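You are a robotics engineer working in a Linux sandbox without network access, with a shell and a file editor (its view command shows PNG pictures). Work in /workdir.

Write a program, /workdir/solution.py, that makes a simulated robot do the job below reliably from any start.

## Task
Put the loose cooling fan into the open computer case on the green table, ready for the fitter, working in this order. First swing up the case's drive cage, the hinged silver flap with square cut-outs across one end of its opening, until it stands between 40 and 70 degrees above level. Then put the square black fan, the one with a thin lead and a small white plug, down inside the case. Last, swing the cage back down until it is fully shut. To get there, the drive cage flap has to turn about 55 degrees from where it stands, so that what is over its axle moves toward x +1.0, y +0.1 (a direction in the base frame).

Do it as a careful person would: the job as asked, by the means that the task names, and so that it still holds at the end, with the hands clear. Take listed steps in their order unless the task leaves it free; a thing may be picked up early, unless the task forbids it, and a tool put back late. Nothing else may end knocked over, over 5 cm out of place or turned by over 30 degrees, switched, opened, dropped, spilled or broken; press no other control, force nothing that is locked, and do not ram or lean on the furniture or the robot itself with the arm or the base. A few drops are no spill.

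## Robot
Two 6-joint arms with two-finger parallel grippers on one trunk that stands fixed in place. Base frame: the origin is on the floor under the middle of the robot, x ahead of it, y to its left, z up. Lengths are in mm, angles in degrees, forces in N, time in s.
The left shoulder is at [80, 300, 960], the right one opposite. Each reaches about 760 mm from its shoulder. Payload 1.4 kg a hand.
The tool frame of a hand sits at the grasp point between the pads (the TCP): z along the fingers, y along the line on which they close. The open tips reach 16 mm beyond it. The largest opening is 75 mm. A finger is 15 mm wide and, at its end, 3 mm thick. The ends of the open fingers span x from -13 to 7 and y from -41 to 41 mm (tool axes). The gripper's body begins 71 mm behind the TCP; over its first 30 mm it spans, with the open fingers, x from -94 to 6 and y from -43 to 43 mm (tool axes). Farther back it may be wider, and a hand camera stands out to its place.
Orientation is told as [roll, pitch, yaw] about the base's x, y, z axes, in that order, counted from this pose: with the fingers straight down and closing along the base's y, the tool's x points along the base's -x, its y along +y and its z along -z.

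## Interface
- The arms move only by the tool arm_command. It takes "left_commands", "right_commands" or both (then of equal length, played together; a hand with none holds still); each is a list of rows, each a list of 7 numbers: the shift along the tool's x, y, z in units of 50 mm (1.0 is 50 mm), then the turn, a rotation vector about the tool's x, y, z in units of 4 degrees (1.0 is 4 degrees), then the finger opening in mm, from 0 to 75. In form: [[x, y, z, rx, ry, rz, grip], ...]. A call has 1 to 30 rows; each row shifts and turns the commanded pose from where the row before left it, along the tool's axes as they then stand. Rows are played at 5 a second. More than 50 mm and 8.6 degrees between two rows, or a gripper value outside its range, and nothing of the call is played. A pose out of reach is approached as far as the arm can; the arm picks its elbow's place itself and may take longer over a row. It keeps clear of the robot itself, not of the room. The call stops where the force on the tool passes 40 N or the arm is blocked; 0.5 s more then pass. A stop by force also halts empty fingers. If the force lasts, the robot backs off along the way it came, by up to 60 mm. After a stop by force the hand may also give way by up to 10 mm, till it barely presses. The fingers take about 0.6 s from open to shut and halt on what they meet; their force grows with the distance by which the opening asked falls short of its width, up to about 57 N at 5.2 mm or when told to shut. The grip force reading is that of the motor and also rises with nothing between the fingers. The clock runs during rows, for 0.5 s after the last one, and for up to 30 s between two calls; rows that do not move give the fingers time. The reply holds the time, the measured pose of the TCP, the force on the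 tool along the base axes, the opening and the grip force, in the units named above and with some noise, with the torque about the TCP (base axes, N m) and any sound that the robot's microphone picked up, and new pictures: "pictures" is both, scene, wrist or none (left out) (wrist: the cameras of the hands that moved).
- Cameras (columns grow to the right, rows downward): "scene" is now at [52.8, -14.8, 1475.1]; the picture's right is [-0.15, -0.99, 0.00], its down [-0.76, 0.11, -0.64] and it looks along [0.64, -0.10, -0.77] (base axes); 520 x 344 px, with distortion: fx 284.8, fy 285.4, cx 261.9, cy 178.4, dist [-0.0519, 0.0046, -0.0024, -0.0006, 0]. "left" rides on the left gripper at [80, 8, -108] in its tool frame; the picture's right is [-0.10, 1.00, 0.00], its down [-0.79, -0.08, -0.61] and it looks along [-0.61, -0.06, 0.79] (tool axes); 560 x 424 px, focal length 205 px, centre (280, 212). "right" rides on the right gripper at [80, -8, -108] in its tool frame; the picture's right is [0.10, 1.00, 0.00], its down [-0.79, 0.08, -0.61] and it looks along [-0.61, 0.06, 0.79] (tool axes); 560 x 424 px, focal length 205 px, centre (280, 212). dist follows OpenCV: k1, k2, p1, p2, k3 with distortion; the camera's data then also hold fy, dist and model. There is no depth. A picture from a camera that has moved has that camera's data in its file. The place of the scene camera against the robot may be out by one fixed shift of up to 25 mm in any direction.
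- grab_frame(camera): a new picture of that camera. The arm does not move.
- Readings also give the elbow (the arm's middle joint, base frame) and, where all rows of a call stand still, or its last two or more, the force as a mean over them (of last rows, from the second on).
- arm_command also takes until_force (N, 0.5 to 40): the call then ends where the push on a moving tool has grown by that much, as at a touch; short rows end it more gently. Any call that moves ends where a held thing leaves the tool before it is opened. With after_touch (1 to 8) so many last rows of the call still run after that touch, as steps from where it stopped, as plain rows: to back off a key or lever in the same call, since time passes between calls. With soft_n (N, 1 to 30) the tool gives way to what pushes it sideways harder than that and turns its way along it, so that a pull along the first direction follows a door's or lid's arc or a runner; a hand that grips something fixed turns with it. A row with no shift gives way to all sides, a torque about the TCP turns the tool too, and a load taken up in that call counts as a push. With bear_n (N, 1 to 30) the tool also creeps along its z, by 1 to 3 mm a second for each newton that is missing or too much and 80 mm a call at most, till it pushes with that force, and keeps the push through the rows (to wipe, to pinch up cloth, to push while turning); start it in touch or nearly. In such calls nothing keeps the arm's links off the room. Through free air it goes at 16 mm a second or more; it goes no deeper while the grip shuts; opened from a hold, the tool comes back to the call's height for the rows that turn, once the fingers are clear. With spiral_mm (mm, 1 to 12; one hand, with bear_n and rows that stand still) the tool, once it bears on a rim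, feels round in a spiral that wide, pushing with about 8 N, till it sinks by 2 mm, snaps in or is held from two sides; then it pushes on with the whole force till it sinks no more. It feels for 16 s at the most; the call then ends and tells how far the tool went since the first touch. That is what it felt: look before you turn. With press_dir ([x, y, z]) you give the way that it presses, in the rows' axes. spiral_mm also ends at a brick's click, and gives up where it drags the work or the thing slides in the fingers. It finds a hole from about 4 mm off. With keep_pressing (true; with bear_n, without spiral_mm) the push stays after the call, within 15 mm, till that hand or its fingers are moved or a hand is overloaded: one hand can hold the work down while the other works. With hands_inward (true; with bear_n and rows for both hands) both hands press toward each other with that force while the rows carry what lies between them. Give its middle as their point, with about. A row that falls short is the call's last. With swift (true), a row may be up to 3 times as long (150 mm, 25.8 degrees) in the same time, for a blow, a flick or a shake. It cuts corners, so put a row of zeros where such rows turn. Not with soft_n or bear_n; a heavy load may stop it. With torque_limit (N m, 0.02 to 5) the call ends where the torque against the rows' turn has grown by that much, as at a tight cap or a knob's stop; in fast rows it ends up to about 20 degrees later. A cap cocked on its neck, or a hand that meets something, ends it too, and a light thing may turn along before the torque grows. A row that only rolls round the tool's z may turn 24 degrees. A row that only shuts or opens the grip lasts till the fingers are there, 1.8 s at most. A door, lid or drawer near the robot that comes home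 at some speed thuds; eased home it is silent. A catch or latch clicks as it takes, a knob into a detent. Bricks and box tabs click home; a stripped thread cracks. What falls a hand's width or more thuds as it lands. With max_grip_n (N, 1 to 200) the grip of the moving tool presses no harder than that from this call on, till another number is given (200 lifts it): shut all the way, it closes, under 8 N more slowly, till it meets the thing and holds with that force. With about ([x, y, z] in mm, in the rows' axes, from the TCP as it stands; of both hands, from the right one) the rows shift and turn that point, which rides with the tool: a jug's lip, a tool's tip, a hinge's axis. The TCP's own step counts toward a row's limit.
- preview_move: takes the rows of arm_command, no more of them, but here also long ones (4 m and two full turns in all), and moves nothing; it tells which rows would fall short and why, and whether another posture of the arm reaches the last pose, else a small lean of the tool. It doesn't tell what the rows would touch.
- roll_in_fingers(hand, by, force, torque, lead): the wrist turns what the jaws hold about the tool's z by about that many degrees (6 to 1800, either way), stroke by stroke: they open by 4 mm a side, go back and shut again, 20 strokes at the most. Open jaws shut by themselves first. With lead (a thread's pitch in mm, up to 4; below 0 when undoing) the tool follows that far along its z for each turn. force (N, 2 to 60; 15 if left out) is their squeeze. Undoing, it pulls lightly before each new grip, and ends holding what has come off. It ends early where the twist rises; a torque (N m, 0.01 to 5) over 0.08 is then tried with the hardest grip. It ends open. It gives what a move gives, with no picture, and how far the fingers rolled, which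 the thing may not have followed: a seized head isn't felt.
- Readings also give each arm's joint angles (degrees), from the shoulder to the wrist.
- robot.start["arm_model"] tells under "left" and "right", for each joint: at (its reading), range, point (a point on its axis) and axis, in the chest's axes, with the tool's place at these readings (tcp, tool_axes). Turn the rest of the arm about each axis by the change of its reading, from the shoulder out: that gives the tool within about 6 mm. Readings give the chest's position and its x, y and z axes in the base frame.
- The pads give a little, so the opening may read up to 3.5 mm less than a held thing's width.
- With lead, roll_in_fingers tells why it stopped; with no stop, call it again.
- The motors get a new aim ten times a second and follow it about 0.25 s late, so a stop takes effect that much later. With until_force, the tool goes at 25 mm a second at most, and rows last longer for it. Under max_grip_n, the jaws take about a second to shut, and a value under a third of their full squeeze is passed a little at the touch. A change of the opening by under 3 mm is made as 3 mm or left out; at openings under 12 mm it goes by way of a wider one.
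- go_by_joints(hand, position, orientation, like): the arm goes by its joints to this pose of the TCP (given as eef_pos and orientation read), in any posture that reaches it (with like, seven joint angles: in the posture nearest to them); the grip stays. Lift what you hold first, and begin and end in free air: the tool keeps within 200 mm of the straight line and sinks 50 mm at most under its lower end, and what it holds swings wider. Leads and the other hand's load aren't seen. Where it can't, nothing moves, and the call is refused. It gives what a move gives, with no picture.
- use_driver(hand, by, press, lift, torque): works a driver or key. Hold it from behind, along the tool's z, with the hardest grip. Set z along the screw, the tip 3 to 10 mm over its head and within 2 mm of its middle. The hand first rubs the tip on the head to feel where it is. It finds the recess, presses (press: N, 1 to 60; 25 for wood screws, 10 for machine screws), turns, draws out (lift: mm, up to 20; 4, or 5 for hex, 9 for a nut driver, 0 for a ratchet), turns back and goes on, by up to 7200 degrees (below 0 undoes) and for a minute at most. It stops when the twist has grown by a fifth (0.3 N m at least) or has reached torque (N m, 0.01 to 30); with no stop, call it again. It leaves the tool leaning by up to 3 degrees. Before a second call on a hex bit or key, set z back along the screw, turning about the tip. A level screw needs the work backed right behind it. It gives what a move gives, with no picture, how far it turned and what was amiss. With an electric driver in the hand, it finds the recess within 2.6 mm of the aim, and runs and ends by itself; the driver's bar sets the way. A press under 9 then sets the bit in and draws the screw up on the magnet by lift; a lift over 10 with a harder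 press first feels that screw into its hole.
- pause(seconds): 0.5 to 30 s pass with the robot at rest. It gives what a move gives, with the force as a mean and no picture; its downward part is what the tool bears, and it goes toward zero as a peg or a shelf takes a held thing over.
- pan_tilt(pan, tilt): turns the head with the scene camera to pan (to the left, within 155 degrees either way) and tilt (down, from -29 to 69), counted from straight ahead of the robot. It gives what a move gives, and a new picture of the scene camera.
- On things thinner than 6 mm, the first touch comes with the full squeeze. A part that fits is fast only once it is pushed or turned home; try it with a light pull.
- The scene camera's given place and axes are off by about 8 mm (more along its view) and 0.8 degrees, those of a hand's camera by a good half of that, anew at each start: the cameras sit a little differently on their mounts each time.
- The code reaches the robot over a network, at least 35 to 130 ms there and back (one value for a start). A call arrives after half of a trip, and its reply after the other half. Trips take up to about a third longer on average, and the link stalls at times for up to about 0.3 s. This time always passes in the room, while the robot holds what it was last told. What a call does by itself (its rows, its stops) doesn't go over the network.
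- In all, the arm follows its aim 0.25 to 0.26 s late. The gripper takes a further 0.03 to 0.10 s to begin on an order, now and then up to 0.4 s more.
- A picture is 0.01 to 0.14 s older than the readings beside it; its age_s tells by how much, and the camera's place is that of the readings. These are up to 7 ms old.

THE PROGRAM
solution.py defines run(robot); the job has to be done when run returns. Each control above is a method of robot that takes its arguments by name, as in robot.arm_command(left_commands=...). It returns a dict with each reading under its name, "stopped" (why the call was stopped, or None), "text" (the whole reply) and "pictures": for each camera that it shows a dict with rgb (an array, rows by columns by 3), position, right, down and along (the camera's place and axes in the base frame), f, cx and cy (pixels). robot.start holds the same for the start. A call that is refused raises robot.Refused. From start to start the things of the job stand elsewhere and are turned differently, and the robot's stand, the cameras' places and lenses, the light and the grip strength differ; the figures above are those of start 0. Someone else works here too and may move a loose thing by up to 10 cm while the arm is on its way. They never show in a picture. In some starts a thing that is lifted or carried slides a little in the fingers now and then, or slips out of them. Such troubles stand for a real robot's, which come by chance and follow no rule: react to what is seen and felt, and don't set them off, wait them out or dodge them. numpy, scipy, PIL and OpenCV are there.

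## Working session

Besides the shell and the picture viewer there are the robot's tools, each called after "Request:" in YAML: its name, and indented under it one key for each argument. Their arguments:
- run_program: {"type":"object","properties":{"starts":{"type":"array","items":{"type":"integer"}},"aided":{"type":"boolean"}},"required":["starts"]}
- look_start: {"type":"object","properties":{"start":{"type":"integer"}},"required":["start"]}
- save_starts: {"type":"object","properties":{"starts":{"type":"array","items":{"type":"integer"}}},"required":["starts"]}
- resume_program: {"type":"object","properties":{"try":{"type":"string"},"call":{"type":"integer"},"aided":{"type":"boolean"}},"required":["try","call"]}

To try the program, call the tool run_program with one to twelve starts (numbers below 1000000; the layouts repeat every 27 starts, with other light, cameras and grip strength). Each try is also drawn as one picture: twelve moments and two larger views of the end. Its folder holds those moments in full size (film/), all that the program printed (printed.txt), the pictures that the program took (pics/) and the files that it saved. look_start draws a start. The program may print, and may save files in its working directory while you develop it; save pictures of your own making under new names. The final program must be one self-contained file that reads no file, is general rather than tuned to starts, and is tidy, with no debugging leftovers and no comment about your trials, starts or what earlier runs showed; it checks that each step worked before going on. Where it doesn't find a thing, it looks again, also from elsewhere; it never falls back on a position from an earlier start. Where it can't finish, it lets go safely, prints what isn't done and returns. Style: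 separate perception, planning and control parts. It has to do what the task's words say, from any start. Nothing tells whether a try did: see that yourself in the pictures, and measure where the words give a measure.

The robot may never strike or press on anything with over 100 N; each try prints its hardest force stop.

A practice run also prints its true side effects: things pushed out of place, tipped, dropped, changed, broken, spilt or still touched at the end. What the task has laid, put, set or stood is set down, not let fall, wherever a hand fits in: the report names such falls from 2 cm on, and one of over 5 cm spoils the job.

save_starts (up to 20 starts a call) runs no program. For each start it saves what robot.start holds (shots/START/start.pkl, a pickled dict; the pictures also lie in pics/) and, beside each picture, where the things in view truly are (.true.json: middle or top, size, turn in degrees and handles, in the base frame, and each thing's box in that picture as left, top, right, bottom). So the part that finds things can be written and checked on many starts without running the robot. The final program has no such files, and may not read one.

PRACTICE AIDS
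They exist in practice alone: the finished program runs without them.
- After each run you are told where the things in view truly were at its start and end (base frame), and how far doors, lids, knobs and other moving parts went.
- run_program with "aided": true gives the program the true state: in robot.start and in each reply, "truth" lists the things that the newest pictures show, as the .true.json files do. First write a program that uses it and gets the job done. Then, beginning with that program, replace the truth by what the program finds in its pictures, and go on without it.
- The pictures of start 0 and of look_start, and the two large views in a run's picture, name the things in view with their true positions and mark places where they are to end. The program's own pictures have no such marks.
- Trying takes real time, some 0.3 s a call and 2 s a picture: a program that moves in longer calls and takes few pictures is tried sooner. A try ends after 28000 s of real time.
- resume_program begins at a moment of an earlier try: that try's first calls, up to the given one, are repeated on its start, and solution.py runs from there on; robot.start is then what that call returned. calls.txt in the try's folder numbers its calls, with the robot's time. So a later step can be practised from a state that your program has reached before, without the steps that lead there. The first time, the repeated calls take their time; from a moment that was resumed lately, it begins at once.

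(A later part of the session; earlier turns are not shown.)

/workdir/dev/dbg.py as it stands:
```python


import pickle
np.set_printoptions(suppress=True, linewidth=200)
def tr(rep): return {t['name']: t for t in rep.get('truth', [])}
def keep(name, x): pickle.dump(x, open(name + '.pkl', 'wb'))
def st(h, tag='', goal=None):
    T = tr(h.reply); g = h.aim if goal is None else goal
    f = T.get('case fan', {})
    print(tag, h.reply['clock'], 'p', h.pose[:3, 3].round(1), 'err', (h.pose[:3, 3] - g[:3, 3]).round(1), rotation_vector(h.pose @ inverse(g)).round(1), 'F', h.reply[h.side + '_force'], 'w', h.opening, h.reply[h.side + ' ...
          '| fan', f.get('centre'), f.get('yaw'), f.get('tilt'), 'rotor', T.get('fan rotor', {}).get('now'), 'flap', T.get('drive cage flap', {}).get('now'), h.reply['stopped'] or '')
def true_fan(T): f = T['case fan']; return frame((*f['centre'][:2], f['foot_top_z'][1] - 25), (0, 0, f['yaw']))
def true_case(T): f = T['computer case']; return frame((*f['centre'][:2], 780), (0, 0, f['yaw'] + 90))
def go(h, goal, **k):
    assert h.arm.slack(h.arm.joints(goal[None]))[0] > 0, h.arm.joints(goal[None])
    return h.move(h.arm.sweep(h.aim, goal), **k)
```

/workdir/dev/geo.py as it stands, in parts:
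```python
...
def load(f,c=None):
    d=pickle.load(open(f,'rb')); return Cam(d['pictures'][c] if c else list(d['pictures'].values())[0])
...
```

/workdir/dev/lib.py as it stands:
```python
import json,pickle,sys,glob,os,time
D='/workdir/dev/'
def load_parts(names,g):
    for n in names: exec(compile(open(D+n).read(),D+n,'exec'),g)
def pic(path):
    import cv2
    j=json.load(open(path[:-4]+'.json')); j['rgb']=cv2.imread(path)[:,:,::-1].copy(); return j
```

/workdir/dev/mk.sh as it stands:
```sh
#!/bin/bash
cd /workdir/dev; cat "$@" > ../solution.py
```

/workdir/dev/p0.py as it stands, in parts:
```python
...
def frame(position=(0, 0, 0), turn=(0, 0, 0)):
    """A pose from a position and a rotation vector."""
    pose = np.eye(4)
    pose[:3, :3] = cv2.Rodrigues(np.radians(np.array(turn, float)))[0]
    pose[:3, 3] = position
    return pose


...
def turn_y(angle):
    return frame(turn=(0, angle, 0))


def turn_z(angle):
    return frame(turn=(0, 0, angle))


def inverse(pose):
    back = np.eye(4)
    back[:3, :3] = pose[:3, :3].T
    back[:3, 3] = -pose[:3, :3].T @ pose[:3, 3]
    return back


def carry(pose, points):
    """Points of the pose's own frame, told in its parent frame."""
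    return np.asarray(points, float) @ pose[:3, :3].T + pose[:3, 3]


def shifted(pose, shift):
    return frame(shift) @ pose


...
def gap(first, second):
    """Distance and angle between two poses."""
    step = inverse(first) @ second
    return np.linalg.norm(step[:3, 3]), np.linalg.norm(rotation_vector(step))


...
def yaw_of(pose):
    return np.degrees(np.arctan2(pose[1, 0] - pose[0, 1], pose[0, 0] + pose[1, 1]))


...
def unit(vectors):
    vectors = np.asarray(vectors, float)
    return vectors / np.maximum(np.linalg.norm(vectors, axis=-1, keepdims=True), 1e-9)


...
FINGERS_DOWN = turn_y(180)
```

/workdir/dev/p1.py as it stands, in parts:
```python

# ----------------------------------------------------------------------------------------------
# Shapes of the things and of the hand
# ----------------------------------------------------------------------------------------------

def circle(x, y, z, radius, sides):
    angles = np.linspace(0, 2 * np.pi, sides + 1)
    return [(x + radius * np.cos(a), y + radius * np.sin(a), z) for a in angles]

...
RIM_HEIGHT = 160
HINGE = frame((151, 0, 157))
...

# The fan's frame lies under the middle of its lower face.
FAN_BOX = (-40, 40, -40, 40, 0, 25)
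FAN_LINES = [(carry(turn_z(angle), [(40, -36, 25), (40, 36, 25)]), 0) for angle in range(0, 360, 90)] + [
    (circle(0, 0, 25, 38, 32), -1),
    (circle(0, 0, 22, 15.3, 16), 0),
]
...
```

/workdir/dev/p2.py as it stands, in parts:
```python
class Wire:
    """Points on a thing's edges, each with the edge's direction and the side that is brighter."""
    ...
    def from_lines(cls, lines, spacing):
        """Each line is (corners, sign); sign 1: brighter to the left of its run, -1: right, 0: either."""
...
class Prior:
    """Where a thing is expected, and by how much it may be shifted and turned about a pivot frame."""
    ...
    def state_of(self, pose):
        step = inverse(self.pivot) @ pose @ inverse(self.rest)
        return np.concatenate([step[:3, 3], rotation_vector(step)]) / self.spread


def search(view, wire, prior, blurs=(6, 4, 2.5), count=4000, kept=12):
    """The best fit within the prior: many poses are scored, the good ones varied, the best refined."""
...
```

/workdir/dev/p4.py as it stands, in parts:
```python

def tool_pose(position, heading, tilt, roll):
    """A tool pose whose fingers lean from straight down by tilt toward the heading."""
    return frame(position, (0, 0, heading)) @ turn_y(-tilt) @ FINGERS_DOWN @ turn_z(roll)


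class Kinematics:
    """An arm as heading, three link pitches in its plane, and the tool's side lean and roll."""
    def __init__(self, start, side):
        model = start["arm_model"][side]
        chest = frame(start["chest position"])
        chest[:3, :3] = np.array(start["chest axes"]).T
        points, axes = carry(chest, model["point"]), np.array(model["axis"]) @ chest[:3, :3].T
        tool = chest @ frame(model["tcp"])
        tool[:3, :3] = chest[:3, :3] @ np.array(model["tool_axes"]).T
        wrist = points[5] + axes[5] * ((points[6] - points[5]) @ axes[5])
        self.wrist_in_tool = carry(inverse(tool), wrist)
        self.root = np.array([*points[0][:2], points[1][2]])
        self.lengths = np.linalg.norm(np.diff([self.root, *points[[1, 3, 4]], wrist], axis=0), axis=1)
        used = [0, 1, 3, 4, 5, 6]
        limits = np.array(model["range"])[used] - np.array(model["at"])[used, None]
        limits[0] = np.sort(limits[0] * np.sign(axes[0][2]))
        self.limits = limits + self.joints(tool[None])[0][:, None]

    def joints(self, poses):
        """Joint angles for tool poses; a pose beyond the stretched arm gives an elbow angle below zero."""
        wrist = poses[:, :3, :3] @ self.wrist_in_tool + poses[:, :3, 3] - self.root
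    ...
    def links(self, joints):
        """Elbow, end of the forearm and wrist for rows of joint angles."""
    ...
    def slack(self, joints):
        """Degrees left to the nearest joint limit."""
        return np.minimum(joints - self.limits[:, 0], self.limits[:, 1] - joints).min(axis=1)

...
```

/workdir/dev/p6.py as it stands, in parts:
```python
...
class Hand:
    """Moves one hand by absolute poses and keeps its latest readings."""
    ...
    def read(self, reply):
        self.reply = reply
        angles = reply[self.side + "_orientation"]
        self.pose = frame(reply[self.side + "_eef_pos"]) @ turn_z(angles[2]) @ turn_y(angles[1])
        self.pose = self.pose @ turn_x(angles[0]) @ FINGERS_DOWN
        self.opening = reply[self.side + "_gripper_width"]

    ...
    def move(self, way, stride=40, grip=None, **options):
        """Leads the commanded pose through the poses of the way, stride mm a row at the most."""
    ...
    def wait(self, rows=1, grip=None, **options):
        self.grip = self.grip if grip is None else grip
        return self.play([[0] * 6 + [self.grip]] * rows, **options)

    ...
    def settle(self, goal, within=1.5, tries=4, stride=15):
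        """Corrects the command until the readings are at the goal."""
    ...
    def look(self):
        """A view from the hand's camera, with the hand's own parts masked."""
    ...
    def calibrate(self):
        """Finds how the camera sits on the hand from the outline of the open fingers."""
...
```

Request:
run_program:
  starts: [15]
  aided: true

```text
start 15: the program ran to its end; ended at 82 s after 74 calls; force stops 0; side effects: none; picture: runs/009_start15/film.png
truly, at the start (base frame, mm): drive cage flap middle [725.0, 61.0, 932.0], turned to -0.0 degrees (shut 0.0, open 95.0); case fan middle [490.0, -212.0, 792.0], turned 120.0 degrees; computer case middle [635.0, 82.0, 860.0], turned -90.0 degrees; fan rotor middle [490.0, -212.0, 794.0], turned to 0.0 degrees (shut 0.0, open 360.0); fan plug middle [520.0, -304.0, 783.0], turned -180.0 degrees; power supply fan rotor middle [469.0, 204.0, 883.0], turned to 0.0 degrees (shut 0.0, open 360.0); fan lead middle [551.0, -233.0, 781.0]; kitchen scale tare button middle [494.0, 365.0, 799.0], slid to -0.0 (shut 0.0, open 2.0); card slot cover middle [462.0, -28.0, 841.0], turned -90.0 degrees; kitchen scale middle [580.0, 420.0, 789.0], turned -90.0 degrees; pass stamp middle [730.0, -230.0, 815.0], turned -100.0 degrees; dust brush middle [727.0, -410.0, 786.0], turned -180.0 degrees; processor fan rotor middle [564.0, 61.0, 844.0], turned to -0.0 degrees (shut 0.0, open 360.0); top grey drawer cabinet drawer middle [578.0, -430.0, 537.0], slid to 0.0 (shut 0.0, open 315.0); low-profile memory module middle [637.0, 62.0, 805.0], turned -90.0 degrees; graphics card middle [742.0, -542.0, 787.0], turned -180.0 degrees
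truly, at the end (base frame, mm): drive cage flap middle [725.0, 61.0, 932.0], turned to -0.0 degrees (shut 0.0, open 95.0); case fan middle [490.0, -212.0, 792.0], turned 120.0 degrees; computer case middle [635.0, 82.0, 860.0], turned -90.0 degrees; fan rotor middle [490.0, -212.0, 794.0], turned to 11.5 degrees (shut 0.0, open 360.0); fan lead middle [551.0, -233.0, 781.0]; fan plug middle [520.0, -304.0, 783.0], turned -180.0 degrees; card slot cover middle [462.0, -28.0, 841.0], turned -90.0 degrees; power supply fan rotor middle [469.0, 204.0, 883.0], turned to 0.0 degrees (shut 0.0, open 360.0); kitchen scale tare button middle [494.0, 365.0, 799.0], slid to -0.0 (shut 0.0, open 2.0); pass stamp middle [730.0, -230.0, 815.0], turned -100.0 degrees; processor fan rotor middle [564.0, 61.0, 844.0], turned to -0.0 degrees (shut 0.0, open 360.0); dust brush middle [727.0, -410.0, 786.0], turned -180.0 degrees; low-profile memory module middle [637.0, 62.0, 805.0], turned -90.0 degrees; kitchen scale middle [580.0, 420.0, 789.0], turned -90.0 degrees; top blue drawer cabinet drawer middle [578.0, -90.0, 537.0], slid to 0.0 (shut 0.0, open 315.0); top grey drawer cabinet drawer middle [578.0, -430.0, 537.0], slid to 0.0 (shut 0.0, open 315.0)
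truly, parts that move: drive cage flap turns from 0 (shut) to 95 (open) degrees: -0 at the start, -0 to -0 on the way, -0 at the end; fan rotor turns from 0 (shut) to 360 (open) degrees: 0 at the start, -10.4 to 11.5 on the way, 11.5 at the end; power supply fan rotor turns from 0 (shut) to 360 (open) degrees: 0 at the start, 0 to 0 on the way, 0 at the end; kitchen scale tare button slides from 0 (shut) to 2 (open) mm: -0 at the start, -0 to -0 on the way, -0 at the end; processor fan rotor turns from 0 (shut) to 360 (open) degrees: -0 at the start, -0 to -0 on the way, -0 at the end; top grey drawer cabinet drawer slides from 0 (shut) to 315 (open) mm: 0 at the start, 0 to 0 on the way, 0 at the end; top blue drawer cabinet drawer slides from 0 (shut) to 315 (open) mm: 0 at the start, 0 to 0 on the way, 0 at the end
, -212.0, 792.0] 120.0 0 rotor -8.2 flap -0.0 
27,0 d0 46.9 p [ 514.  -196.7  820.3] err [0.6 1.  0.6] [ 0.1 -0.2  0. ] F [1.5, 0.3, 3.8] w 0.0 36.7 | fan [490.0, -212.0, 792.0] 120.0 0 rotor -10.4 flap -0.0 
27,0 d1 48.0 p [ 514.  -196.8  819.9] err [0.6 0.9 0.2] [ 0.1 -0.3 -0.1] F [10.9, 2.8, 8.1] w 0.0 36.9 | fan [490.0, -212.0, 792.0] 120.0 0 rotor -10.4 flap -0.0 
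27,0 d2 49.2 p [ 514.  -196.7  819.4] err [ 0.6  1.  -0.3] [-0.1 -0.6 -0.1] F [5.9, 1.0, 9.0] w 0.0 36.3 | fan [490.0, -212.0, 792.0] 120.0 0 rotor -10.4 flap -0.0 
27,7 d0 55.5 p [ 510.8 -190.5  823.5] err [1.  1.2 4. ] [ 0.3 -0.7  0. ] F [3.8, 0.9, 0.7] w 0.0 37.0 | fan [490.0, -212.0, 792.0] 120.0 0 rotor -10.4 flap -0.0 
27,7 d1 56.8 p [ 510.1 -190.7  820.1] err [0.3 1.  0.6] [ 0.2 -0.6  0. ] F [1.9, -0.8, 3.2] w 0.0 36.8 | fan [490.0, -212.0, 792.0] 120.0 0 rotor -10.4 flap -0.0 
27,7 d2 58.0 p [ 510.2 -190.9  819.9] err [0.4 0.8 0.4] [ 0.2 -0.8  0. ] F [10.8, 2.8, 6.6] w 0.0 37.0 | fan [490.0, -212.0, 792.0] 120.0 0 rotor -10.4 flap -0.0 
27,-7 d0 62.3 p [ 517.  -204.   820.1] err [ 0.  -0.3  0.2] [-0.   0.2  0. ] F [7.1, 3.4, 4.3] w 0.0 37.0 | fan [490.0, -212.0, 792.0] 120.0 0 rotor -10.1 flap -0.0 
27,-7 d1 63.5 p [ 517.  -204.1  819.7] err [ 0.  -0.4 -0.2] [ 0.1 -0.   0. ] F [10.9, 4.1, 6.7] w 0.0 36.7 | fan [490.0, -212.0, 792.0] 120.0 0 rotor -10.1 flap -0.0 
27,-7 d2 64.6 p [ 517.1 -204.1  819.1] err [ 0.1 -0.4 -0.8] [ 0.  -0.1  0. ] F [8.0, 3.5, 9.8] w 0.0 36.6 | fan [490.0, -212.0, 792.0] 120.0 0 rotor -10.2 flap -0.0 
27,14 d0 71.3 p [ 506.4 -185.7  820.8] err [0.2 0.  1.4] [ 0.2 -0.4 -0.1] F [7.3, 1.6, 0.3] w 0.0 36.9 | fan [490.0, -212.0, 792.0] 120.0 0 rotor 10.9 flap -0.0 
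27,14 d1 72.7 p [ 506.3 -185.2  820.1] err [0.1 0.5 0.7] [ 0.3 -0.7 -0.1] F [4.1, 1.0, 2.8] w 0.0 36.5 | fan [490.0, -212.0, 792.0] 120.0 0 rotor 10.9 flap -0.0 
27,14 d2 73.8 p [ 506.2 -185.2  819.8] err [0.  0.5 0.4] [ 0.2 -0.8 -0.1] F [10.4, 3.0, 7.2] w 0.0 36.8 | fan [490.0, -212.0, 792.0] 120.0 0 rotor 10.9 flap -0.0 
0,0 d0 78.2 p [ 490.1 -211.6  820.4] err [-0.1 -0.   0.1] [ 0.  -0.1 -0.1] F [3.5, 2.1, 0.4] w 0.0 36.7 | fan [490.0, -212.0, 792.0] 120.0 0 rotor 11.4 flap -0.0 
0,0 d1 79.6 p [ 490.3 -211.7  820.1] err [ 0.1 -0.1 -0.2] [ 0.1 -0.2 -0.1] F [8.7, 2.6, 4.1] w 0.0 36.5 | fan [490.0, -212.0, 792.0] 120.0 0 rotor 11.3 flap -0.0 
0,0 d2 80.9 p [ 490.1 -211.6  819.6] err [-0.1 -0.  -0.7] [ 0.2 -0.6 -0.1] F [5.8, 0.8, 6.8] w 0.0 36.6 | fan [490.0, -212.0, 792.0] 120.0 0 rotor 11.3 flap -0.0
```

```bash
cd /workdir; cut -c1-190 runs/009_start15/printed.txt | grep d2
```

```text
0,-28 d2 18.9 p [ 507.8 -234.8  819.3] err [ 3.2  0.8 -1.7] [ 0.2 -1.   0. ] F [5.7, 0.2, 8.0] w 0.0 36.7 | fan [490.0, -212.0, 792.0] 120.0 0 rotor -0.1 flap -0.0 
6,-28 d2 25.6 p [ 509.6 -231.9  819. ] err [-0.1  0.6 -1.9] [-0.  -0.4 -0.1] F [7.7, 1.0, 10.3] w 0.0 36.8 | fan [490.0, -212.0, 792.0] 120.0 0 rotor -3.4 flap -0.0 
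12,-26 d2 33.3 p [ 516.  -227.5  819. ] err [ 2.1  0.2 -1.7] [-0.1 -0.6  0. ] F [9.4, 2.7, 10.9] w 0.0 36.4 | fan [490.0, -212.0, 792.0] 120.0 0 rotor -6.5 flap -0.0 
-6,-28 d2 40.5 p [ 502.5 -238.8  819.5] err [ 3.1 -0.1 -1.6] [ 0.4 -1.4  0.1] F [9.1, 1.5, 5.8] w 0.0 36.9 | fan [490.0, -212.0, 792.0] 120.0 0 rotor -8.2 flap -0.0 
27,0 d2 49.2 p [ 514.  -196.7  819.4] err [ 0.6  1.  -0.3] [-0.1 -0.6 -0.1] F [5.9, 1.0, 9.0] w 0.0 36.3 | fan [490.0, -212.0, 792.0] 120.0 0 rotor -10.4 flap -0.0 
27,7 d2 58.0 p [ 510.2 -190.9  819.9] err [0.4 0.8 0.4] [ 0.2 -0.8  0. ] F [10.8, 2.8, 6.6] w 0.0 37.0 | fan [490.0, -212.0, 792.0] 120.0 0 rotor -10.4 flap -0.0 
27,-7 d2 64.6 p [ 517.1 -204.1  819.1] err [ 0.1 -0.4 -0.8] [ 0.  -0.1  0. ] F [8.0, 3.5, 9.8] w 0.0 36.6 | fan [490.0, -212.0, 792.0] 120.0 0 rotor -10.2 flap -0.0 
27,14 d2 73.8 p [ 506.2 -185.2  819.8] err [0.  0.5 0.4] [ 0.2 -0.8 -0.1] F [10.4, 3.0, 7.2] w 0.0 36.8 | fan [490.0, -212.0, 792.0] 120.0 0 rotor 10.9 flap -0.0 
0,0 d2 80.9 p [ 490.1 -211.6  819.6] err [-0.1 -0.  -0.7] [ 0.2 -0.6 -0.1] F [5.8, 0.8, 6.8] w 0.0 36.6 | fan [490.0, -212.0, 792.0] 120.0 0 rotor 11.3 flap -0.0 
```

```bash
cd /workdir/dev; cat > t4.py <<'EOF'
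from lib import *
load_parts(['p0.py','p1.py','p2.py','p4.py','dbg.py'],globals())
def truth(s):
    T={}
    for c in ['scene','right','left']:
        for t in json.load(open(f'/workdir/shots/{s}/pics/000_{c}.true.json'))['things']: T.setdefault(t['name'],t)
    return T
if __name__=='__main__':
  for s in range(27):
    T=truth(s); C=true_case(T); S=pickle.load(open(f'/workdir/shots/{s}/start.pkl','rb')); K=Kinematics(S,'right')
    if s==0: print(K.limits,K.root,K.lengths,K.wrist_in_tool)
    f=T.get('case fan'); 
    if f is None: print(s,'nofan'); continue
    F=true_fan(T); rel=inverse(C)@F; r=np.hypot(*(F[:2,3]-K.root[:2]))
    oth={n:carry(inverse(C),t['centre'])[:2].round().astype(int).tolist() for n,t in T.items() if n in('pass stamp','dust brush','graphics card','fan plug')}
    print(s,'case',C[:2,3],round(yaw_of(C)),'fan',F[:2,3],round(yaw_of(F)),'rel',rel[:2,3].round(),'r',round(r),oth)
EOF
python3 t4.py
```

```text
[[-148.00918926  172.99081074]
 [ -88.01055835  117.98944165]
 [ -11.74349644  161.25650356]
 [ -74.24452863  101.75547137]
 [ -87.73718418   88.26281582]
 [-118.00865939  117.99134061]] [  60.2 -299.9  959.9] [ 20.00025    263.99321961 252.27054921  73.95862327] [ -44.02244731   -0.04319319 -166.26937982]
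0 case [657.  42.] 8 fan [ 552. -289.] 179 rel [-150. -313.] r 492 {'fan plug': [-142, -380], 'pass stamp': [77, -336]}
1 case [656.  99.] 4 fan [ 535. -217.] -17 rel [-143. -307.] r 482 {'fan plug': [-114, -395], 'dust brush': [85, -516], 'pass stamp': [101, -337]}
2 case [522. 309.] 5 fan [564. -46.] -151 rel [  11. -357.] r 564 {'fan plug': [-88, -407], 'dust brush': [109, -531], 'graphics card': [113, -663], 'pass stamp': [128, -351]}
3 case [685.  82.] 0 fan [ 597. -178.] 169 rel [ -88. -260.] r 551 {'fan plug': [-115, -385], 'dust brush': [92, -492], 'pass stamp': [95, -312]}
4 case [645. 125.] -1 fan [ 611. -174.] 124 rel [ -29. -300.] r 565 {'fan plug': [-117, -431], 'pass stamp': [91, -353], 'dust brush': [91, -533], 'graphics card': [109, -665]}
5 case [685.  82.] 0 fan [ 664. -275.] -43 rel [ -21. -357.] r 605 {'fan plug': [-115, -385], 'dust brush': [92, -492], 'pass stamp': [95, -312]}
6 case [550. 303.] -7 fan [579.   2.] 121 rel [  65. -295.] r 601 {'fan plug': [-30, -414], 'dust brush': [189, -494], 'graphics card': [220, -623], 'pass stamp': [170, -315]}
7 case [685.  82.] 0 fan [ 565. -172.] -61 rel [-120. -254.] r 521 {'fan plug': [-115, -386], 'dust brush': [92, -492], 'pass stamp': [95, -312]}
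8 case [678.  35.] 1 fan [ 556. -230.] 118 rel [-127. -263.] r 501 {'fan plug': [-115, -387], 'pass stamp': [96, -317]}
9 case [635.  82.] 0 fan [ 583. -299.] 7 rel [ -52. -381.] r 523 {'fan plug': [-115, -386], 'pass stamp': [95, -312], 'dust brush': [92, -492], 'graphics card': [107, -624]}
10 case [685.  82.] 0 fan [ 562. -203.] -123 rel [-123. -285.] r 511 {'fan plug': [-115, -385], 'dust brush': [92, -492], 'pass stamp': [95, -312]}
11 case [685.  82.] 0 fan [ 667. -295.] -168 rel [ -18. -377.] r 607 {'fan plug': [-115, -386], 'dust brush': [92, -492], 'pass stamp': [95, -312]}
12 case [654. 133.] -5 fan [ 670. -184.] -55 rel [  44. -314.] r 621 {'fan plug': [-50, -393], 'dust brush': [165, -480], 'pass stamp': [153, -301], 'graphics card': [192, -611]}
13 case [628. 153.] 7 fan [ 600. -128.] -122 rel [ -62. -275.] r 567 {'dust brush': [91, -478], 'pass stamp': [116, -299], 'graphics card': [90, -611]}
14 case [635.  32.] 0 fan [ 494. -224.] 27 rel [-141. -256.] r 441 {'fan plug': [-115, -386], 'pass stamp': [95, -312]}
15 case [635.  82.] 0 fan [ 490. -212.] 120 rel [-145. -294.] r 439 {'fan plug': [-115, -386], 'pass stamp': [95, -312], 'dust brush': [92, -492], 'graphics card': [107, -624]}
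16 case [645. 146.] -2 fan [ 518. -163.] -137 rel [-116. -313.] r 478 {'fan plug': [-62, -402], 'dust brush': [150, -501], 'pass stamp': [146, -321], 'graphics card': [169, -632]}
17 case [534. 305.] -4 fan [ 586. -117.] 92 rel [  81. -417.] r 557 {'fan plug': [-34, -413], 'dust brush': [179, -504], 'graphics card': [203, -634], 'pass stamp': [169, -324]}
18 case [685. 132.] 0 fan [ 676. -173.] -58 rel [  -9. -305.] r 629 {'fan plug': [-115, -386], 'dust brush': [92, -492], 'pass stamp': [95, -312], 'graphics card': [107, -624]}
19 case [676. 145.] -1 fan [ 600. -161.] 49 rel [ -71. -307.] r 557 {'fan plug': [-99, -401], 'dust brush': [110, -503], 'pass stamp': [110, -323], 'graphics card': [127, -635]}
20 case [685.  82.] 0 fan [ 681. -243.] -39 rel [  -4. -325.] r 624 {'fan plug': [-115, -386], 'dust brush': [92, -492], 'pass stamp': [95, -312]}
21 case [649.  68.] -2 fan [ 631. -270.] 178 rel [  -6. -338.] r 572 {'fan plug': [-64, -424], 'pass stamp': [143, -343], 'dust brush': [146, -523]}
22 case [668.  71.] 1 fan [ 526. -285.] 95 rel [-148. -353.] r 466 {'fan plug': [-105, -423], 'pass stamp': [106, -353], 'dust brush': [100, -533]}
23 case [667. 115.] 0 fan [ 677. -320.] -159 rel [  10. -435.] r 618 {'fan plug': [-97, -419], 'dust brush': [110, -525], 'pass stamp': [113, -345]}
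24 case [681. 169.] -3 fan [ 630. -125.] 68 rel [ -36. -296.] r 596 {'fan plug': [-39, -426], 'dust brush': [173, -521]}
25 case [635.  82.] 0 fan [ 539. -208.] 143 rel [ -96. -290.] r 488 {'fan plug': [-115, -386], 'pass stamp': [95, -312], 'dust brush': [92, -492], 'graphics card': [107, -624]}
26 case [635. 132.] 0 fan [ 589. -122.] 74 rel [ -46. -254.] r 558 {'fan plug': [-115, -386], 'dust brush': [92, -492], 'pass stamp': [95, -312], 'graphics card': [107, -624]}
```

View /workdir/dev/m0.png

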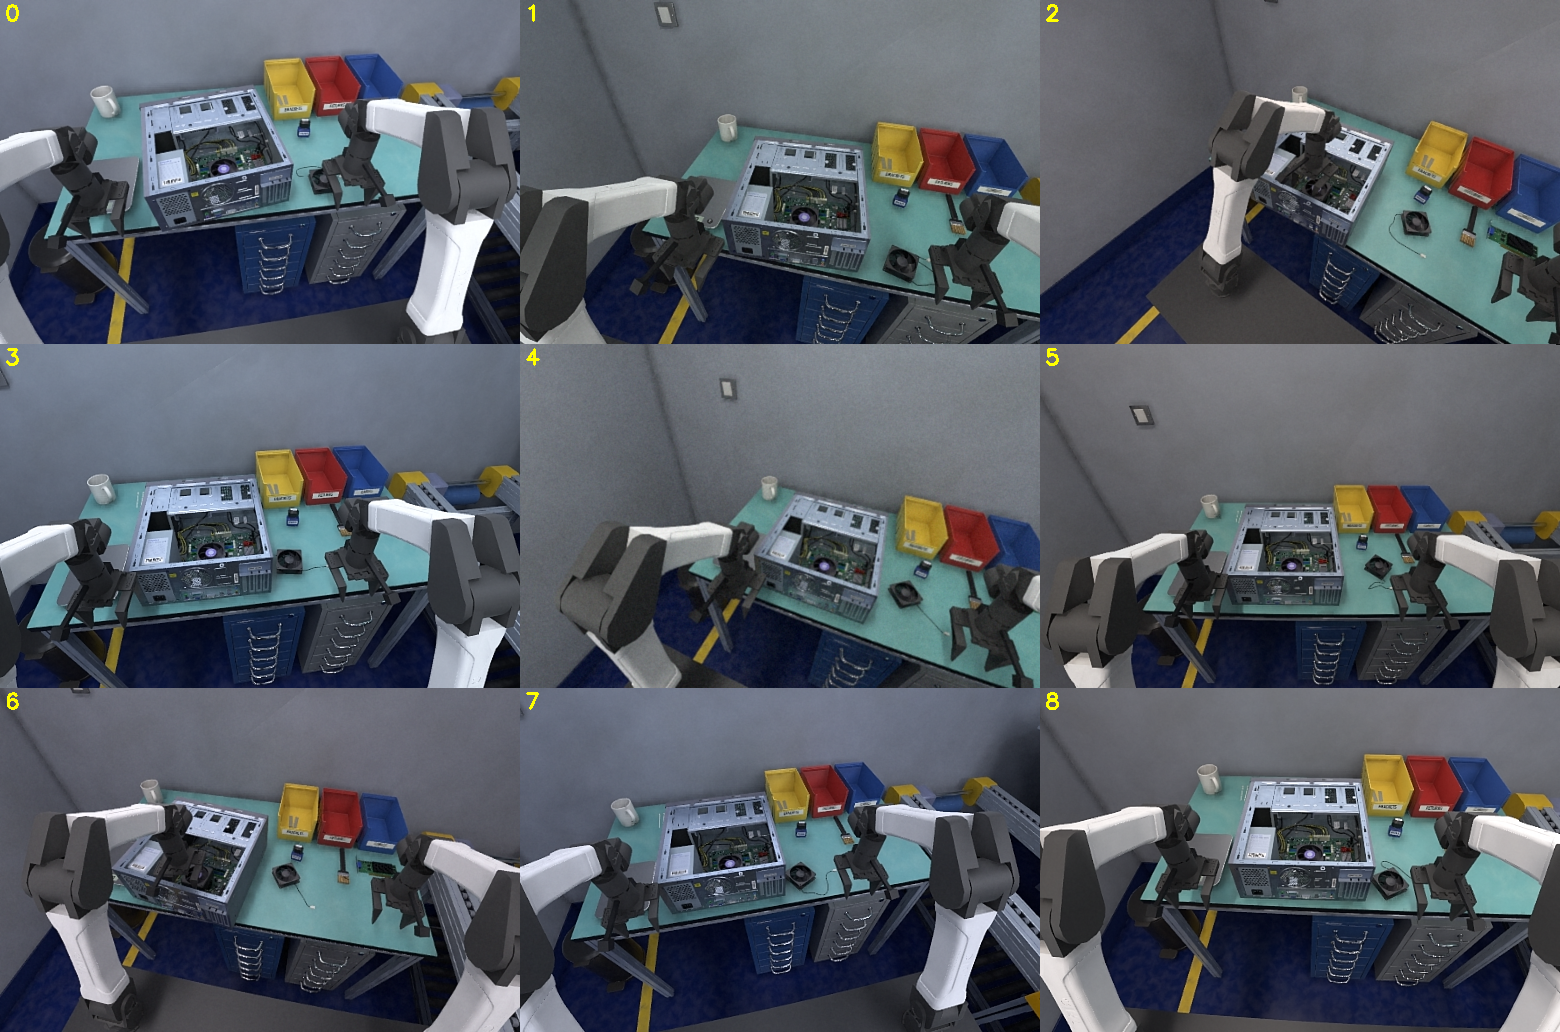

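```bash
cd /workdir/dev; python3 - <<'EOF'
s=open('p1.py').read()
s=s.replace('''
# The fan's frame lies''','''CASE_WALLS = [
    (-192, -172, -188, 185, 0, RIM_HEIGHT), (151, 195, -188, 185, 0, RIM_HEIGHT),
    (-186, 195, -188, -166, 0, RIM_HEIGHT), (-186, 195, 150, 185, 0, RIM_HEIGHT),
    (-172, -39, 78, 150, 0, 150), (41, 151, 103, 150, 0, 156),
]
CASE_PARTS = [(-113, -29, -62, 21, 0, 75), (-172, -135, -60, 78, 0, 50), (-20, 22, -90, 48, 0, 35)]
FLAP_BOXES = [(22, 151, -163, 95, 145, 158)]

# The fan's frame lies''')
s=s.replace('''

# ----------------------------------------------------------------------------------------------
# Perception''','''

def hand_balls(opening):
    """Balls (x, y, z, radius) that fill the hand with its camera, in the tool frame."""
    finger = [(3, 1.5, 13, 3), (-4, 1.5, 13, 3), (1, 3, 0, 5), (-13, 3, -2, 5), (-1, 5, -18, 7), (-28, 5, -20, 7),
              (-4, 10, -40, 11), (-30, 10, -42, 11), (-56, 10, -43, 11),
              (-6, 12, -60, 13), (-42, 12, -60, 13), (-84, 12, -59, 14)]
    fingers = [(x, side * (opening / 2 + y), z, radius) for side in (1, -1) for x, y, z, radius in finger]
    rails = [(x, y, -76, 14) for x in (-7, -46, -85) for y in (-34, 0, 34)]
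    body = [(-44, 0, z, 34) for z in (-105, -135, -166)]
    camera = [(15, 0, -122, 14), (45, 0, -122, 14), (84, 0, -120, 28)]
    return np.array(fingers + rails + body + camera)


# ----------------------------------------------------------------------------------------------
# Perception''')
open('p1.py','w').write(s)
s=open('p4.py').read()
s=s.replace('''

def tool_pose''','''

# ----------------------------------------------------------------------------------------------
# Planning
# ----------------------------------------------------------------------------------------------

def tool_pose''',1)
s=s.replace('''[0][:, None]

''','''[0][:, None]
        self.limits[2, 0] = 15

''',1)
s+='''
    def balls(self, poses, held):
        """Balls that fill forearm and wrist, and those given in the tool frame, at each tool pose."""
        elbow, bend, wrist = np.moveaxis(self.links(self.joints(poses)), 1, 0)
        left = unit(np.cross((0, 0, 1), wrist - self.root))
        ahead = np.cross(unit(wrist - bend), left)
        arm = [elbow + share * (bend - elbow) for share in (0.4, 0.6, 0.8, 1)] + [wrist + 70 * ahead]
        hand = held[:, :3] @ np.swapaxes(poses[:, :3, :3], 1, 2) + poses[:, None, :3, 3]
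        return np.concatenate([hand, np.stack(arm, axis=1)], axis=1), np.append(held[:, 3], [42] * len(arm))


def clearance(balls, solids):
    """For each set of balls, the least distance to the solids, each a pose and a box."""
    centres, radii = balls
    least = np.full(len(centres), np.inf)
    for pose, box in solids:
        local = carry(inverse(pose), centres)
        beyond = np.maximum(np.array(box[0::2]) - local, local - np.array(box[1::2]))
        distance = np.linalg.norm(np.maximum(beyond, 0), axis=-1) + np.minimum(beyond.max(axis=-1), 0)
        least = np.minimum(least, (distance - radii).min(axis=1))
    return least


def flap_pose(angle):
    """Where the flap's shape lies in the case's frame when it is lifted by the angle."""
    return HINGE @ turn_y(angle) @ inverse(HINGE)
'''
open('p4.py','w').write(s)
EOF
cat > e6.py <<'EOF'
def run(robot):
    R = Hand(robot, 'right'); T = tr(robot.start); FW = Wire.from_lines(FAN_LINES, 3)
    R.calibrate()
    R.move([shifted(R.pose, (0, 0, 60))], pictures='both'); T.update(tr(R.reply))
    fan = true_fan(T); case = true_case(T); solids = [(case, b) for b in CASE_WALLS]
    def choose(fan):
        cands = []
        for k in range(4):
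            for roll in (0, 180):
                for lean in range(-30, 31, 5):
                    corner = 6 if lean > 0 else -7
                    G = turn_z(90 * k) @ frame((0, -39, 23)) @ FINGERS_DOWN @ turn_z(roll) @ turn_y(lean) @ frame((0, 0, -16))
                    low = min(carry(G, [(6, 0, 16), (-7, 0, 16)])[:, 2]); G = shifted(G, (0, 0, 23 - low))
                    P = np.array([fan @ G, shifted(fan @ G, (0, 0, 50))])
                    if R.arm.slack(R.arm.joints(P)).min() > 4 and clearance(R.arm.balls(P, hand_balls(40)), solids).min() > 12: cands.append((abs(lean), k, roll, lean, G))
        return min(cands, key=lambda c: c[:4]) if cands else None
    c = choose(fan)
    if c is None: print('no grasp'); return
    G = c[-1]; print('grasp', c[:4])
    go(R, shifted(fan @ G, (0, 0, 50)), grip=40, pictures='both')
    f2 = true_fan(tr(R.reply))
    if gap(f2, fan)[0] > 5:
        print('MOVED', gap(f2, fan)); fan = f2; c = choose(fan)
        if c is None: print('no grasp'); return
        G = c[-1]; print('grasp', c[:4]); go(R, shifted(fan @ G, (0, 0, 50)), grip=40)
    for hgt in (50, 25):
        R.settle(shifted(fan @ G, (0, 0, hgt))); v = R.look(); pr = Prior(fan, frame(v.pose[:3, 3]), 12, 2.5); ft = search(v, FW, pr); fan = ft.pose
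        print('fit', round(ft.hits), ft.shown, (pr.state_of(ft.pose) * pr.spread).round(1))
    R.wait(3, grip=20)
    R.settle(shifted(fan @ G, (0, 0, 6)))
    R.move([shifted(R.aim, (0, 0, -18))], 3); st(R, 'down', fan @ G)
    R.wait(5, grip=0, pictures='wrist'); st(R, 'shut', fan @ G)
    def rel(tag):
        T = tr(R.reply); f = T.get('case fan')
        print(tag, R.reply['clock'], 'w', R.opening, R.reply['right_grip_force'], f and (carry(inverse(R.pose), f['centre']).round(), f['centre'], f['tilt']), [l for l in R.reply['text'].split('\n') if 'sound' in l.lower() or 'thud' in l.lower()])
    for i in range(3):
        R.move([shifted(R.aim, (0, 0, 25))], stride=10, pictures='wrist'); rel('up')
    for i in range(8):
        go(R, tool_pose((520 + 20 * (i % 2), -330 + 60 * (i % 2), 960 + 80 * (i % 2)), 0, 35, R.arm.joints(R.aim[None])[0, 5]), stride=15, pictures='wrist'); rel('carry')
EOF
./mk.sh p0.py p1.py p2.py p4.py p6.py dbg.py e6.py
```

```text
(no output)
```

Request:
run_program:
  starts: [0,1,8,9,10,14,16,22,25,42]
  aided: true

```text
start 0: the program ran to its end; ended at 44 s after 27 calls; force stops 0; side effects: case fan is still touched; picture: runs/010_start0/film.png
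truly, at the start (base frame, mm): drive cage flap middle [749.0, 35.0, 932.0], turned to -0.0 degrees (shut 0.0, open 95.0); case fan middle [552.0, -289.0, 792.0], turned 179.0 degrees; computer case middle [657.0, 42.0, 860.0], turned -82.0 degrees; kitchen scale tare button middle [544.0, 315.0, 799.0], slid to -0.0 (shut 0.0, open 2.0); power supply fan rotor middle [475.0, 138.0, 883.0], turned to 0.0 degrees (shut 0.0, open 360.0); fan rotor middle [552.0, -289.0, 794.0], turned to -1.8 degrees (shut 0.0, open 360.0); fan plug middle [569.0, -354.0, 783.0], turned 178.0 degrees; fan lead middle [591.0, -271.0, 794.0]; card slot cover middle [501.0, -92.0, 841.0], turned -82.0 degrees; kitchen scale middle [630.0, 370.0, 789.0], turned -90.0 degrees; processor fan rotor middle [590.0, 11.0, 844.0], turned to -0.0 degrees (shut 0.0, open 360.0); pass stamp middle [780.0, -280.0, 815.0], turned -100.0 degrees; low-profile memory module middle [662.0, 22.0, 805.0], turned -82.0 degrees; top blue drawer cabinet drawer middle [628.0, -140.0, 537.0], slid to 0.0 (shut 0.0, open 315.0)
truly, at the end (base frame, mm): drive cage flap middle [749.0, 35.0, 932.0], turned to -0.0 degrees (shut 0.0, open 95.0); case fan middle [577.0, -293.0, 1026.0], turned 139.0 degrees; computer case middle [657.0, 42.0, 860.0], turned -82.0 degrees; fan rotor middle [576.0, -293.0, 1028.0], turned to 7.9 degrees (shut 0.0, open 360.0); fan lead middle [619.0, -295.0, 1039.0]; fan plug middle [613.0, -327.0, 964.0], turned 123.0 degrees; kitchen scale tare button middle [544.0, 315.0, 799.0], slid to -0.0 (shut 0.0, open 2.0); power supply fan rotor middle [475.0, 138.0, 883.0], turned to 0.0 degrees (shut 0.0, open 360.0); card slot cover middle [501.0, -92.0, 841.0], turned -82.0 degrees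; kitchen scale middle [630.0, 370.0, 789.0], turned -90.0 degrees; pass stamp middle [780.0, -280.0, 815.0], turned -100.0 degrees; processor fan rotor middle [590.0, 11.0, 844.0], turned to -0.0 degrees (shut 0.0, open 360.0); dust brush middle [777.0, -460.0, 786.0], turned -180.0 degrees; low-profile memory module middle [662.0, 22.0, 805.0], turned -82.0 degrees
truly, parts that move: drive cage flap turns from 0 (shut) to 95 (open) degrees: -0 at the start, -0 to -0 on the way, -0 at the end; kitchen scale tare button slides from 0 (shut) to 2 (open) mm: -0 at the start, -0 to -0 on the way, -0 at the end; power supply fan rotor turns from 0 (shut) to 360 (open) degrees: 0 at the start, 0 to 0 on the way, 0 at the end; fan rotor turns from 0 (shut) to 360 (open) degrees: -1.8 at the start, -1.8 to 14 on the way, 7.9 at the end; processor fan rotor turns from 0 (shut) to 360 (open) degrees: -0 at the start, -0 to -0 on the way, -0 at the end; top blue drawer cabinet drawer slides from 0 (shut) to 315 (open) mm: 0 at the start, 0 to 0 on the way, 0 at the end; top grey drawer cabinet drawer slides from 0 (shut) to 315 (open) mm: 0 at the start, 0 to 0 on the way, 0 at the end
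calib right 0.9249912791182033 [ 2.5 -0.3 -2.9]
grasp (0, 1, 180, 0)
fit 148 174 [-3.5  1.5  1.9  0.1 -1.2 -0.8]
fit 137 165 [-1.2 -0.4  0.3  0.  -0.2 -0.2]
down 19.2 p [ 515.9 -286.8  819.4] err [ 2.7  0.1 -1.9] [-0.  -0.4  0. ] F [-0.5, 0.4, 4.9] w 20.0 0.1 | fan [552.0, -289.0, 792.0] 179.0 0 rotor -1.8 flap -0.0 
shut 21.1 p [ 517.2 -287.   819.3] err [ 4.  -0.1 -2. ] [-0.1 -0.8  0. ] F [-0.5, -0.8, 4.3] w 1.4 57.0 | fan [556.0, -289.0, 793.0] 179.0 0 rotor -0.0 flap -0.0 
up 22.2 w 1.4 57.5 (array([  0., -39.,  29.]), [547.0, -290.0, 794.0], 2) []
up 23.4 w 1.4 57.3 (array([  0., -38.,  29.]), [546.0, -290.0, 814.0], 3) []
up 24.6 w 1.4 56.8 (array([  1., -38.,  30.]), [547.0, -290.0, 839.0], 3) []
carry 26.6 w 1.4 57.4 (array([ -2., -35.,  32.]), [564.0, -330.0, 943.0], 30) []
carry 29.2 w 1.4 56.3 (array([  1., -35.,  33.]), [584.0, -277.0, 1028.0], 31) []
carry 31.3 w 1.4 57.1 (array([ -1., -35.,  33.]), [563.0, -339.0, 942.0], 30) []
carry 33.9 w 1.4 56.9 (array([  1., -36.,  33.]), [583.0, -285.0, 1028.0], 31) []
carry 36.1 w 1.4 56.7 (array([  0., -34.,  32.]), [560.0, -345.0, 940.0], 30) []
carry 38.7 w 1.4 56.9 (array([  2., -37.,  32.]), [581.0, -290.0, 1029.0], 31) []
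carry 41.3 w 1.4 56.7 (array([  0., -34.,  33.]), [558.0, -349.0, 940.0], 30) []
carry 43.9 w 1.4 57.2 (array([  2., -37.,  31.]), [577.0, -293.0, 1026.0], 31) []

start 1: the program ran to its end; ended at 45 s after 28 calls; force stops 0; side effects: case fan is still touched; picture: runs/010_start1/film.png
truly, at the start (base frame, mm): drive cage flap middle [747.0, 86.0, 932.0], turned to -0.0 degrees (shut 0.0, open 95.0); case fan middle [535.0, -217.0, 792.0], turned -17.0 degrees; computer case middle [656.0, 99.0, 860.0], turned -86.0 degrees; fan lead middle [528.0, -287.0, 781.0]; fan rotor middle [535.0, -217.0, 794.0], turned to -0.0 degrees (shut 0.0, open 360.0); power supply fan rotor middle [481.0, 209.0, 883.0], turned to 0.0 degrees (shut 0.0, open 360.0); fan plug middle [570.0, -303.0, 783.0], turned 180.0 degrees; kitchen scale tare button middle [544.0, 365.0, 799.0], slid to -0.0 (shut 0.0, open 2.0); card slot cover middle [491.0, -23.0, 841.0], turned -86.0 degrees; kitchen scale middle [630.0, 420.0, 789.0], turned -90.0 degrees; processor fan rotor middle [587.0, 73.0, 844.0], turned to -0.0 degrees (shut 0.0, open 360.0); dust brush middle [777.0, -410.0, 786.0], turned -180.0 degrees; pass stamp middle [780.0, -230.0, 815.0], turned -100.0 degrees; low-profile memory module middle [659.0, 79.0, 805.0], turned -86.0 degrees; top grey drawer cabinet drawer middle [628.0, -430.0, 537.0], slid to 0.0 (shut 0.0, open 315.0)
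truly, at the end (base frame, mm): drive cage flap middle [747.0, 86.0, 932.0], turned to -0.0 degrees (shut 0.0, open 95.0); case fan middle [551.0, -236.0, 1009.0], turned -7.0 degrees; computer case middle [656.0, 99.0, 860.0], turned -86.0 degrees; fan rotor middle [550.0, -236.0, 1010.0], turned to -44.5 degrees (shut 0.0, open 360.0); fan lead middle [528.0, -297.0, 892.0]; power supply fan rotor middle [481.0, 209.0, 883.0], turned to 0.0 degrees (shut 0.0, open 360.0); kitchen scale tare button middle [544.0, 365.0, 799.0], slid to -0.0 (shut 0.0, open 2.0); card slot cover middle [491.0, -23.0, 841.0], turned -86.0 degrees; pass stamp middle [780.0, -230.0, 815.0], turned -100.0 degrees; kitchen scale middle [630.0, 420.0, 789.0], turned -90.0 degrees; dust brush middle [777.0, -410.0, 786.0], turned -180.0 degrees; processor fan rotor middle [587.0, 73.0, 844.0], turned to -0.0 degrees (shut 0.0, open 360.0); low-profile memory module middle [659.0, 79.0, 805.0], turned -86.0 degrees; graphics card middle [792.0, -542.0, 787.0], turned -180.0 degrees
truly, parts that move: drive cage flap turns from 0 (shut) to 95 (open) degrees: -0 at the start, -0 to -0 on the way, -0 at the end; fan rotor turns from 0 (shut) to 360 (open) degrees: -0 at the start, -44.5 to 0.1 on the way, -44.5 at the end; power supply fan rotor turns from 0 (shut) to 360 (open) degrees: 0 at the start, 0 to 0 on the way, 0 at the end; kitchen scale tare button slides from 0 (shut) to 2 (open) mm: -0 at the start, -0 to -0 on the way, -0 at the end; processor fan rotor turns from 0 (shut) to 360 (open) degrees: -0 at the start, -0 to -0 on the way, -0 at the end; top grey drawer cabinet drawer slides from 0 (shut) to 315 (open) mm: 0 at the start, 0 to 0 on the way, 0 at the end; top blue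 drawer cabinet drawer slides from 0 (shut) to 315 (open) mm: 0 at the start, 0 to 0 on the way, 0 at the end
calib right 0.8554548699494262 [ 2.5 -2.8  1.2]
grasp (0, 0, 0, 0)
fit 125 172 [ 4.1  0.7  1.3  1.1 -0.4 -1.7]
fit 127 162 [-1.6 -0.5 -2.4 -0.2 -0.8 -0.7]
down 19.0 p [ 531.3 -254.3  818.9] err [ 2.8  0.3 -0.3] [ 0.2 -0.7 -0. ] F [11.1, 0.0, 4.5] w 20.0 0.0 | fan [535.0, -217.0, 792.0] -17.0 0 rotor 0.1 flap -0.0 
shut 20.7 p [ 531.  -252.9  819. ] err [ 2.5  1.7 -0.2] [ 0.4 -1.   0.1] F [6.8, 1.1, 3.3] w 1.5 56.1 | fan [536.0, -215.0, 793.0] -17.0 0 rotor -44.4 flap -0.0 
up 22.1 w 1.5 56.1 (array([ 8., 37., 28.]), [535.0, -217.0, 807.0], 1) []
up 23.2 w 1.5 56.0 (array([ 9., 37., 28.]), [536.0, -217.0, 837.0], 1) []
up 24.4 w 1.5 55.9 (array([15., 34., 35.]), [553.0, -216.0, 848.0], 4) []
carry 27.2 w 1.5 55.6 (array([12., 38., 32.]), [540.0, -290.0, 930.0], 31) []
carry 29.7 w 1.5 56.2 (array([12., 35., 32.]), [554.0, -235.0, 1011.0], 32) []
carry 32.3 w 1.5 56.6 (array([13., 38., 33.]), [535.0, -291.0, 925.0], 31) []
carry 34.9 w 1.5 56.0 (array([11., 35., 32.]), [553.0, -235.0, 1011.0], 32) []
carry 37.4 w 1.5 55.6 (array([13., 38., 33.]), [534.0, -290.0, 924.0], 31) []
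carry 40.0 w 1.5 56.1 (array([11., 35., 33.]), [552.0, -236.0, 1009.0], 32) []
carry 42.6 w 1.5 56.5 (array([13., 39., 32.]), [532.0, -289.0, 923.0], 31) []
carry 45.1 w 1.5 56.1 (array([11., 36., 32.]), [551.0, -236.0, 1009.0], 32) []

start 8: the program ran to its end; ended at 43 s after 25 calls; force stops 0; side effects: case fan is still touched; picture: runs/010_start8/film.png
truly, at the start (base frame, mm): drive cage flap middle [768.0, 17.0, 932.0], turned to -0.0 degrees (shut 0.0, open 95.0); case fan middle [556.0, -230.0, 792.0], turned 118.0 degrees; computer case middle [678.0, 35.0, 860.0], turned -89.0 degrees; kitchen scale tare button middle [544.0, 315.0, 799.0], slid to -0.0 (shut 0.0, open 2.0); power supply fan rotor middle [510.0, 155.0, 883.0], turned to 0.0 degrees (shut 0.0, open 360.0); fan rotor middle [556.0, -230.0, 794.0], turned to 0.0 degrees (shut 0.0, open 360.0); fan plug middle [570.0, -354.0, 783.0], turned -180.0 degrees; fan lead middle [614.0, -270.0, 781.0]; card slot cover middle [507.0, -77.0, 841.0], turned -89.0 degrees; kitchen scale middle [630.0, 370.0, 789.0], turned -90.0 degrees; processor fan rotor middle [607.0, 14.0, 844.0], turned to -0.0 degrees (shut 0.0, open 360.0); pass stamp middle [780.0, -280.0, 815.0], turned -100.0 degrees; low-profile memory module middle [680.0, 15.0, 805.0], turned -89.0 degrees; top blue drawer cabinet drawer middle [628.0, -140.0, 537.0], slid to 0.0 (shut 0.0, open 315.0)
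truly, at the end (base frame, mm): drive cage flap middle [768.0, 17.0, 932.0], turned to -0.0 degrees (shut 0.0, open 95.0); case fan middle [536.0, -238.0, 1003.0], turned 101.0 degrees; computer case middle [678.0, 35.0, 860.0], turned -89.0 degrees; fan rotor middle [536.0, -238.0, 1005.0], turned to 10.5 degrees (shut 0.0, open 360.0); fan lead middle [608.0, -263.0, 933.0]; kitchen scale tare button middle [544.0, 315.0, 799.0], slid to -0.0 (shut 0.0, open 2.0); power supply fan rotor middle [510.0, 155.0, 883.0], turned to 0.0 degrees (shut 0.0, open 360.0); fan plug middle [610.0, -272.0, 825.0], turned -134.0 degrees; kitchen scale middle [630.0, 370.0, 789.0], turned -90.0 degrees; card slot cover middle [507.0, -77.0, 841.0], turned -89.0 degrees; pass stamp middle [780.0, -280.0, 815.0], turned -100.0 degrees; processor fan rotor middle [607.0, 14.0, 844.0], turned to -0.0 degrees (shut 0.0, open 360.0); dust brush middle [777.0, -460.0, 786.0], turned -180.0 degrees; low-profile memory module middle [680.0, 15.0, 805.0], turned -89.0 degrees
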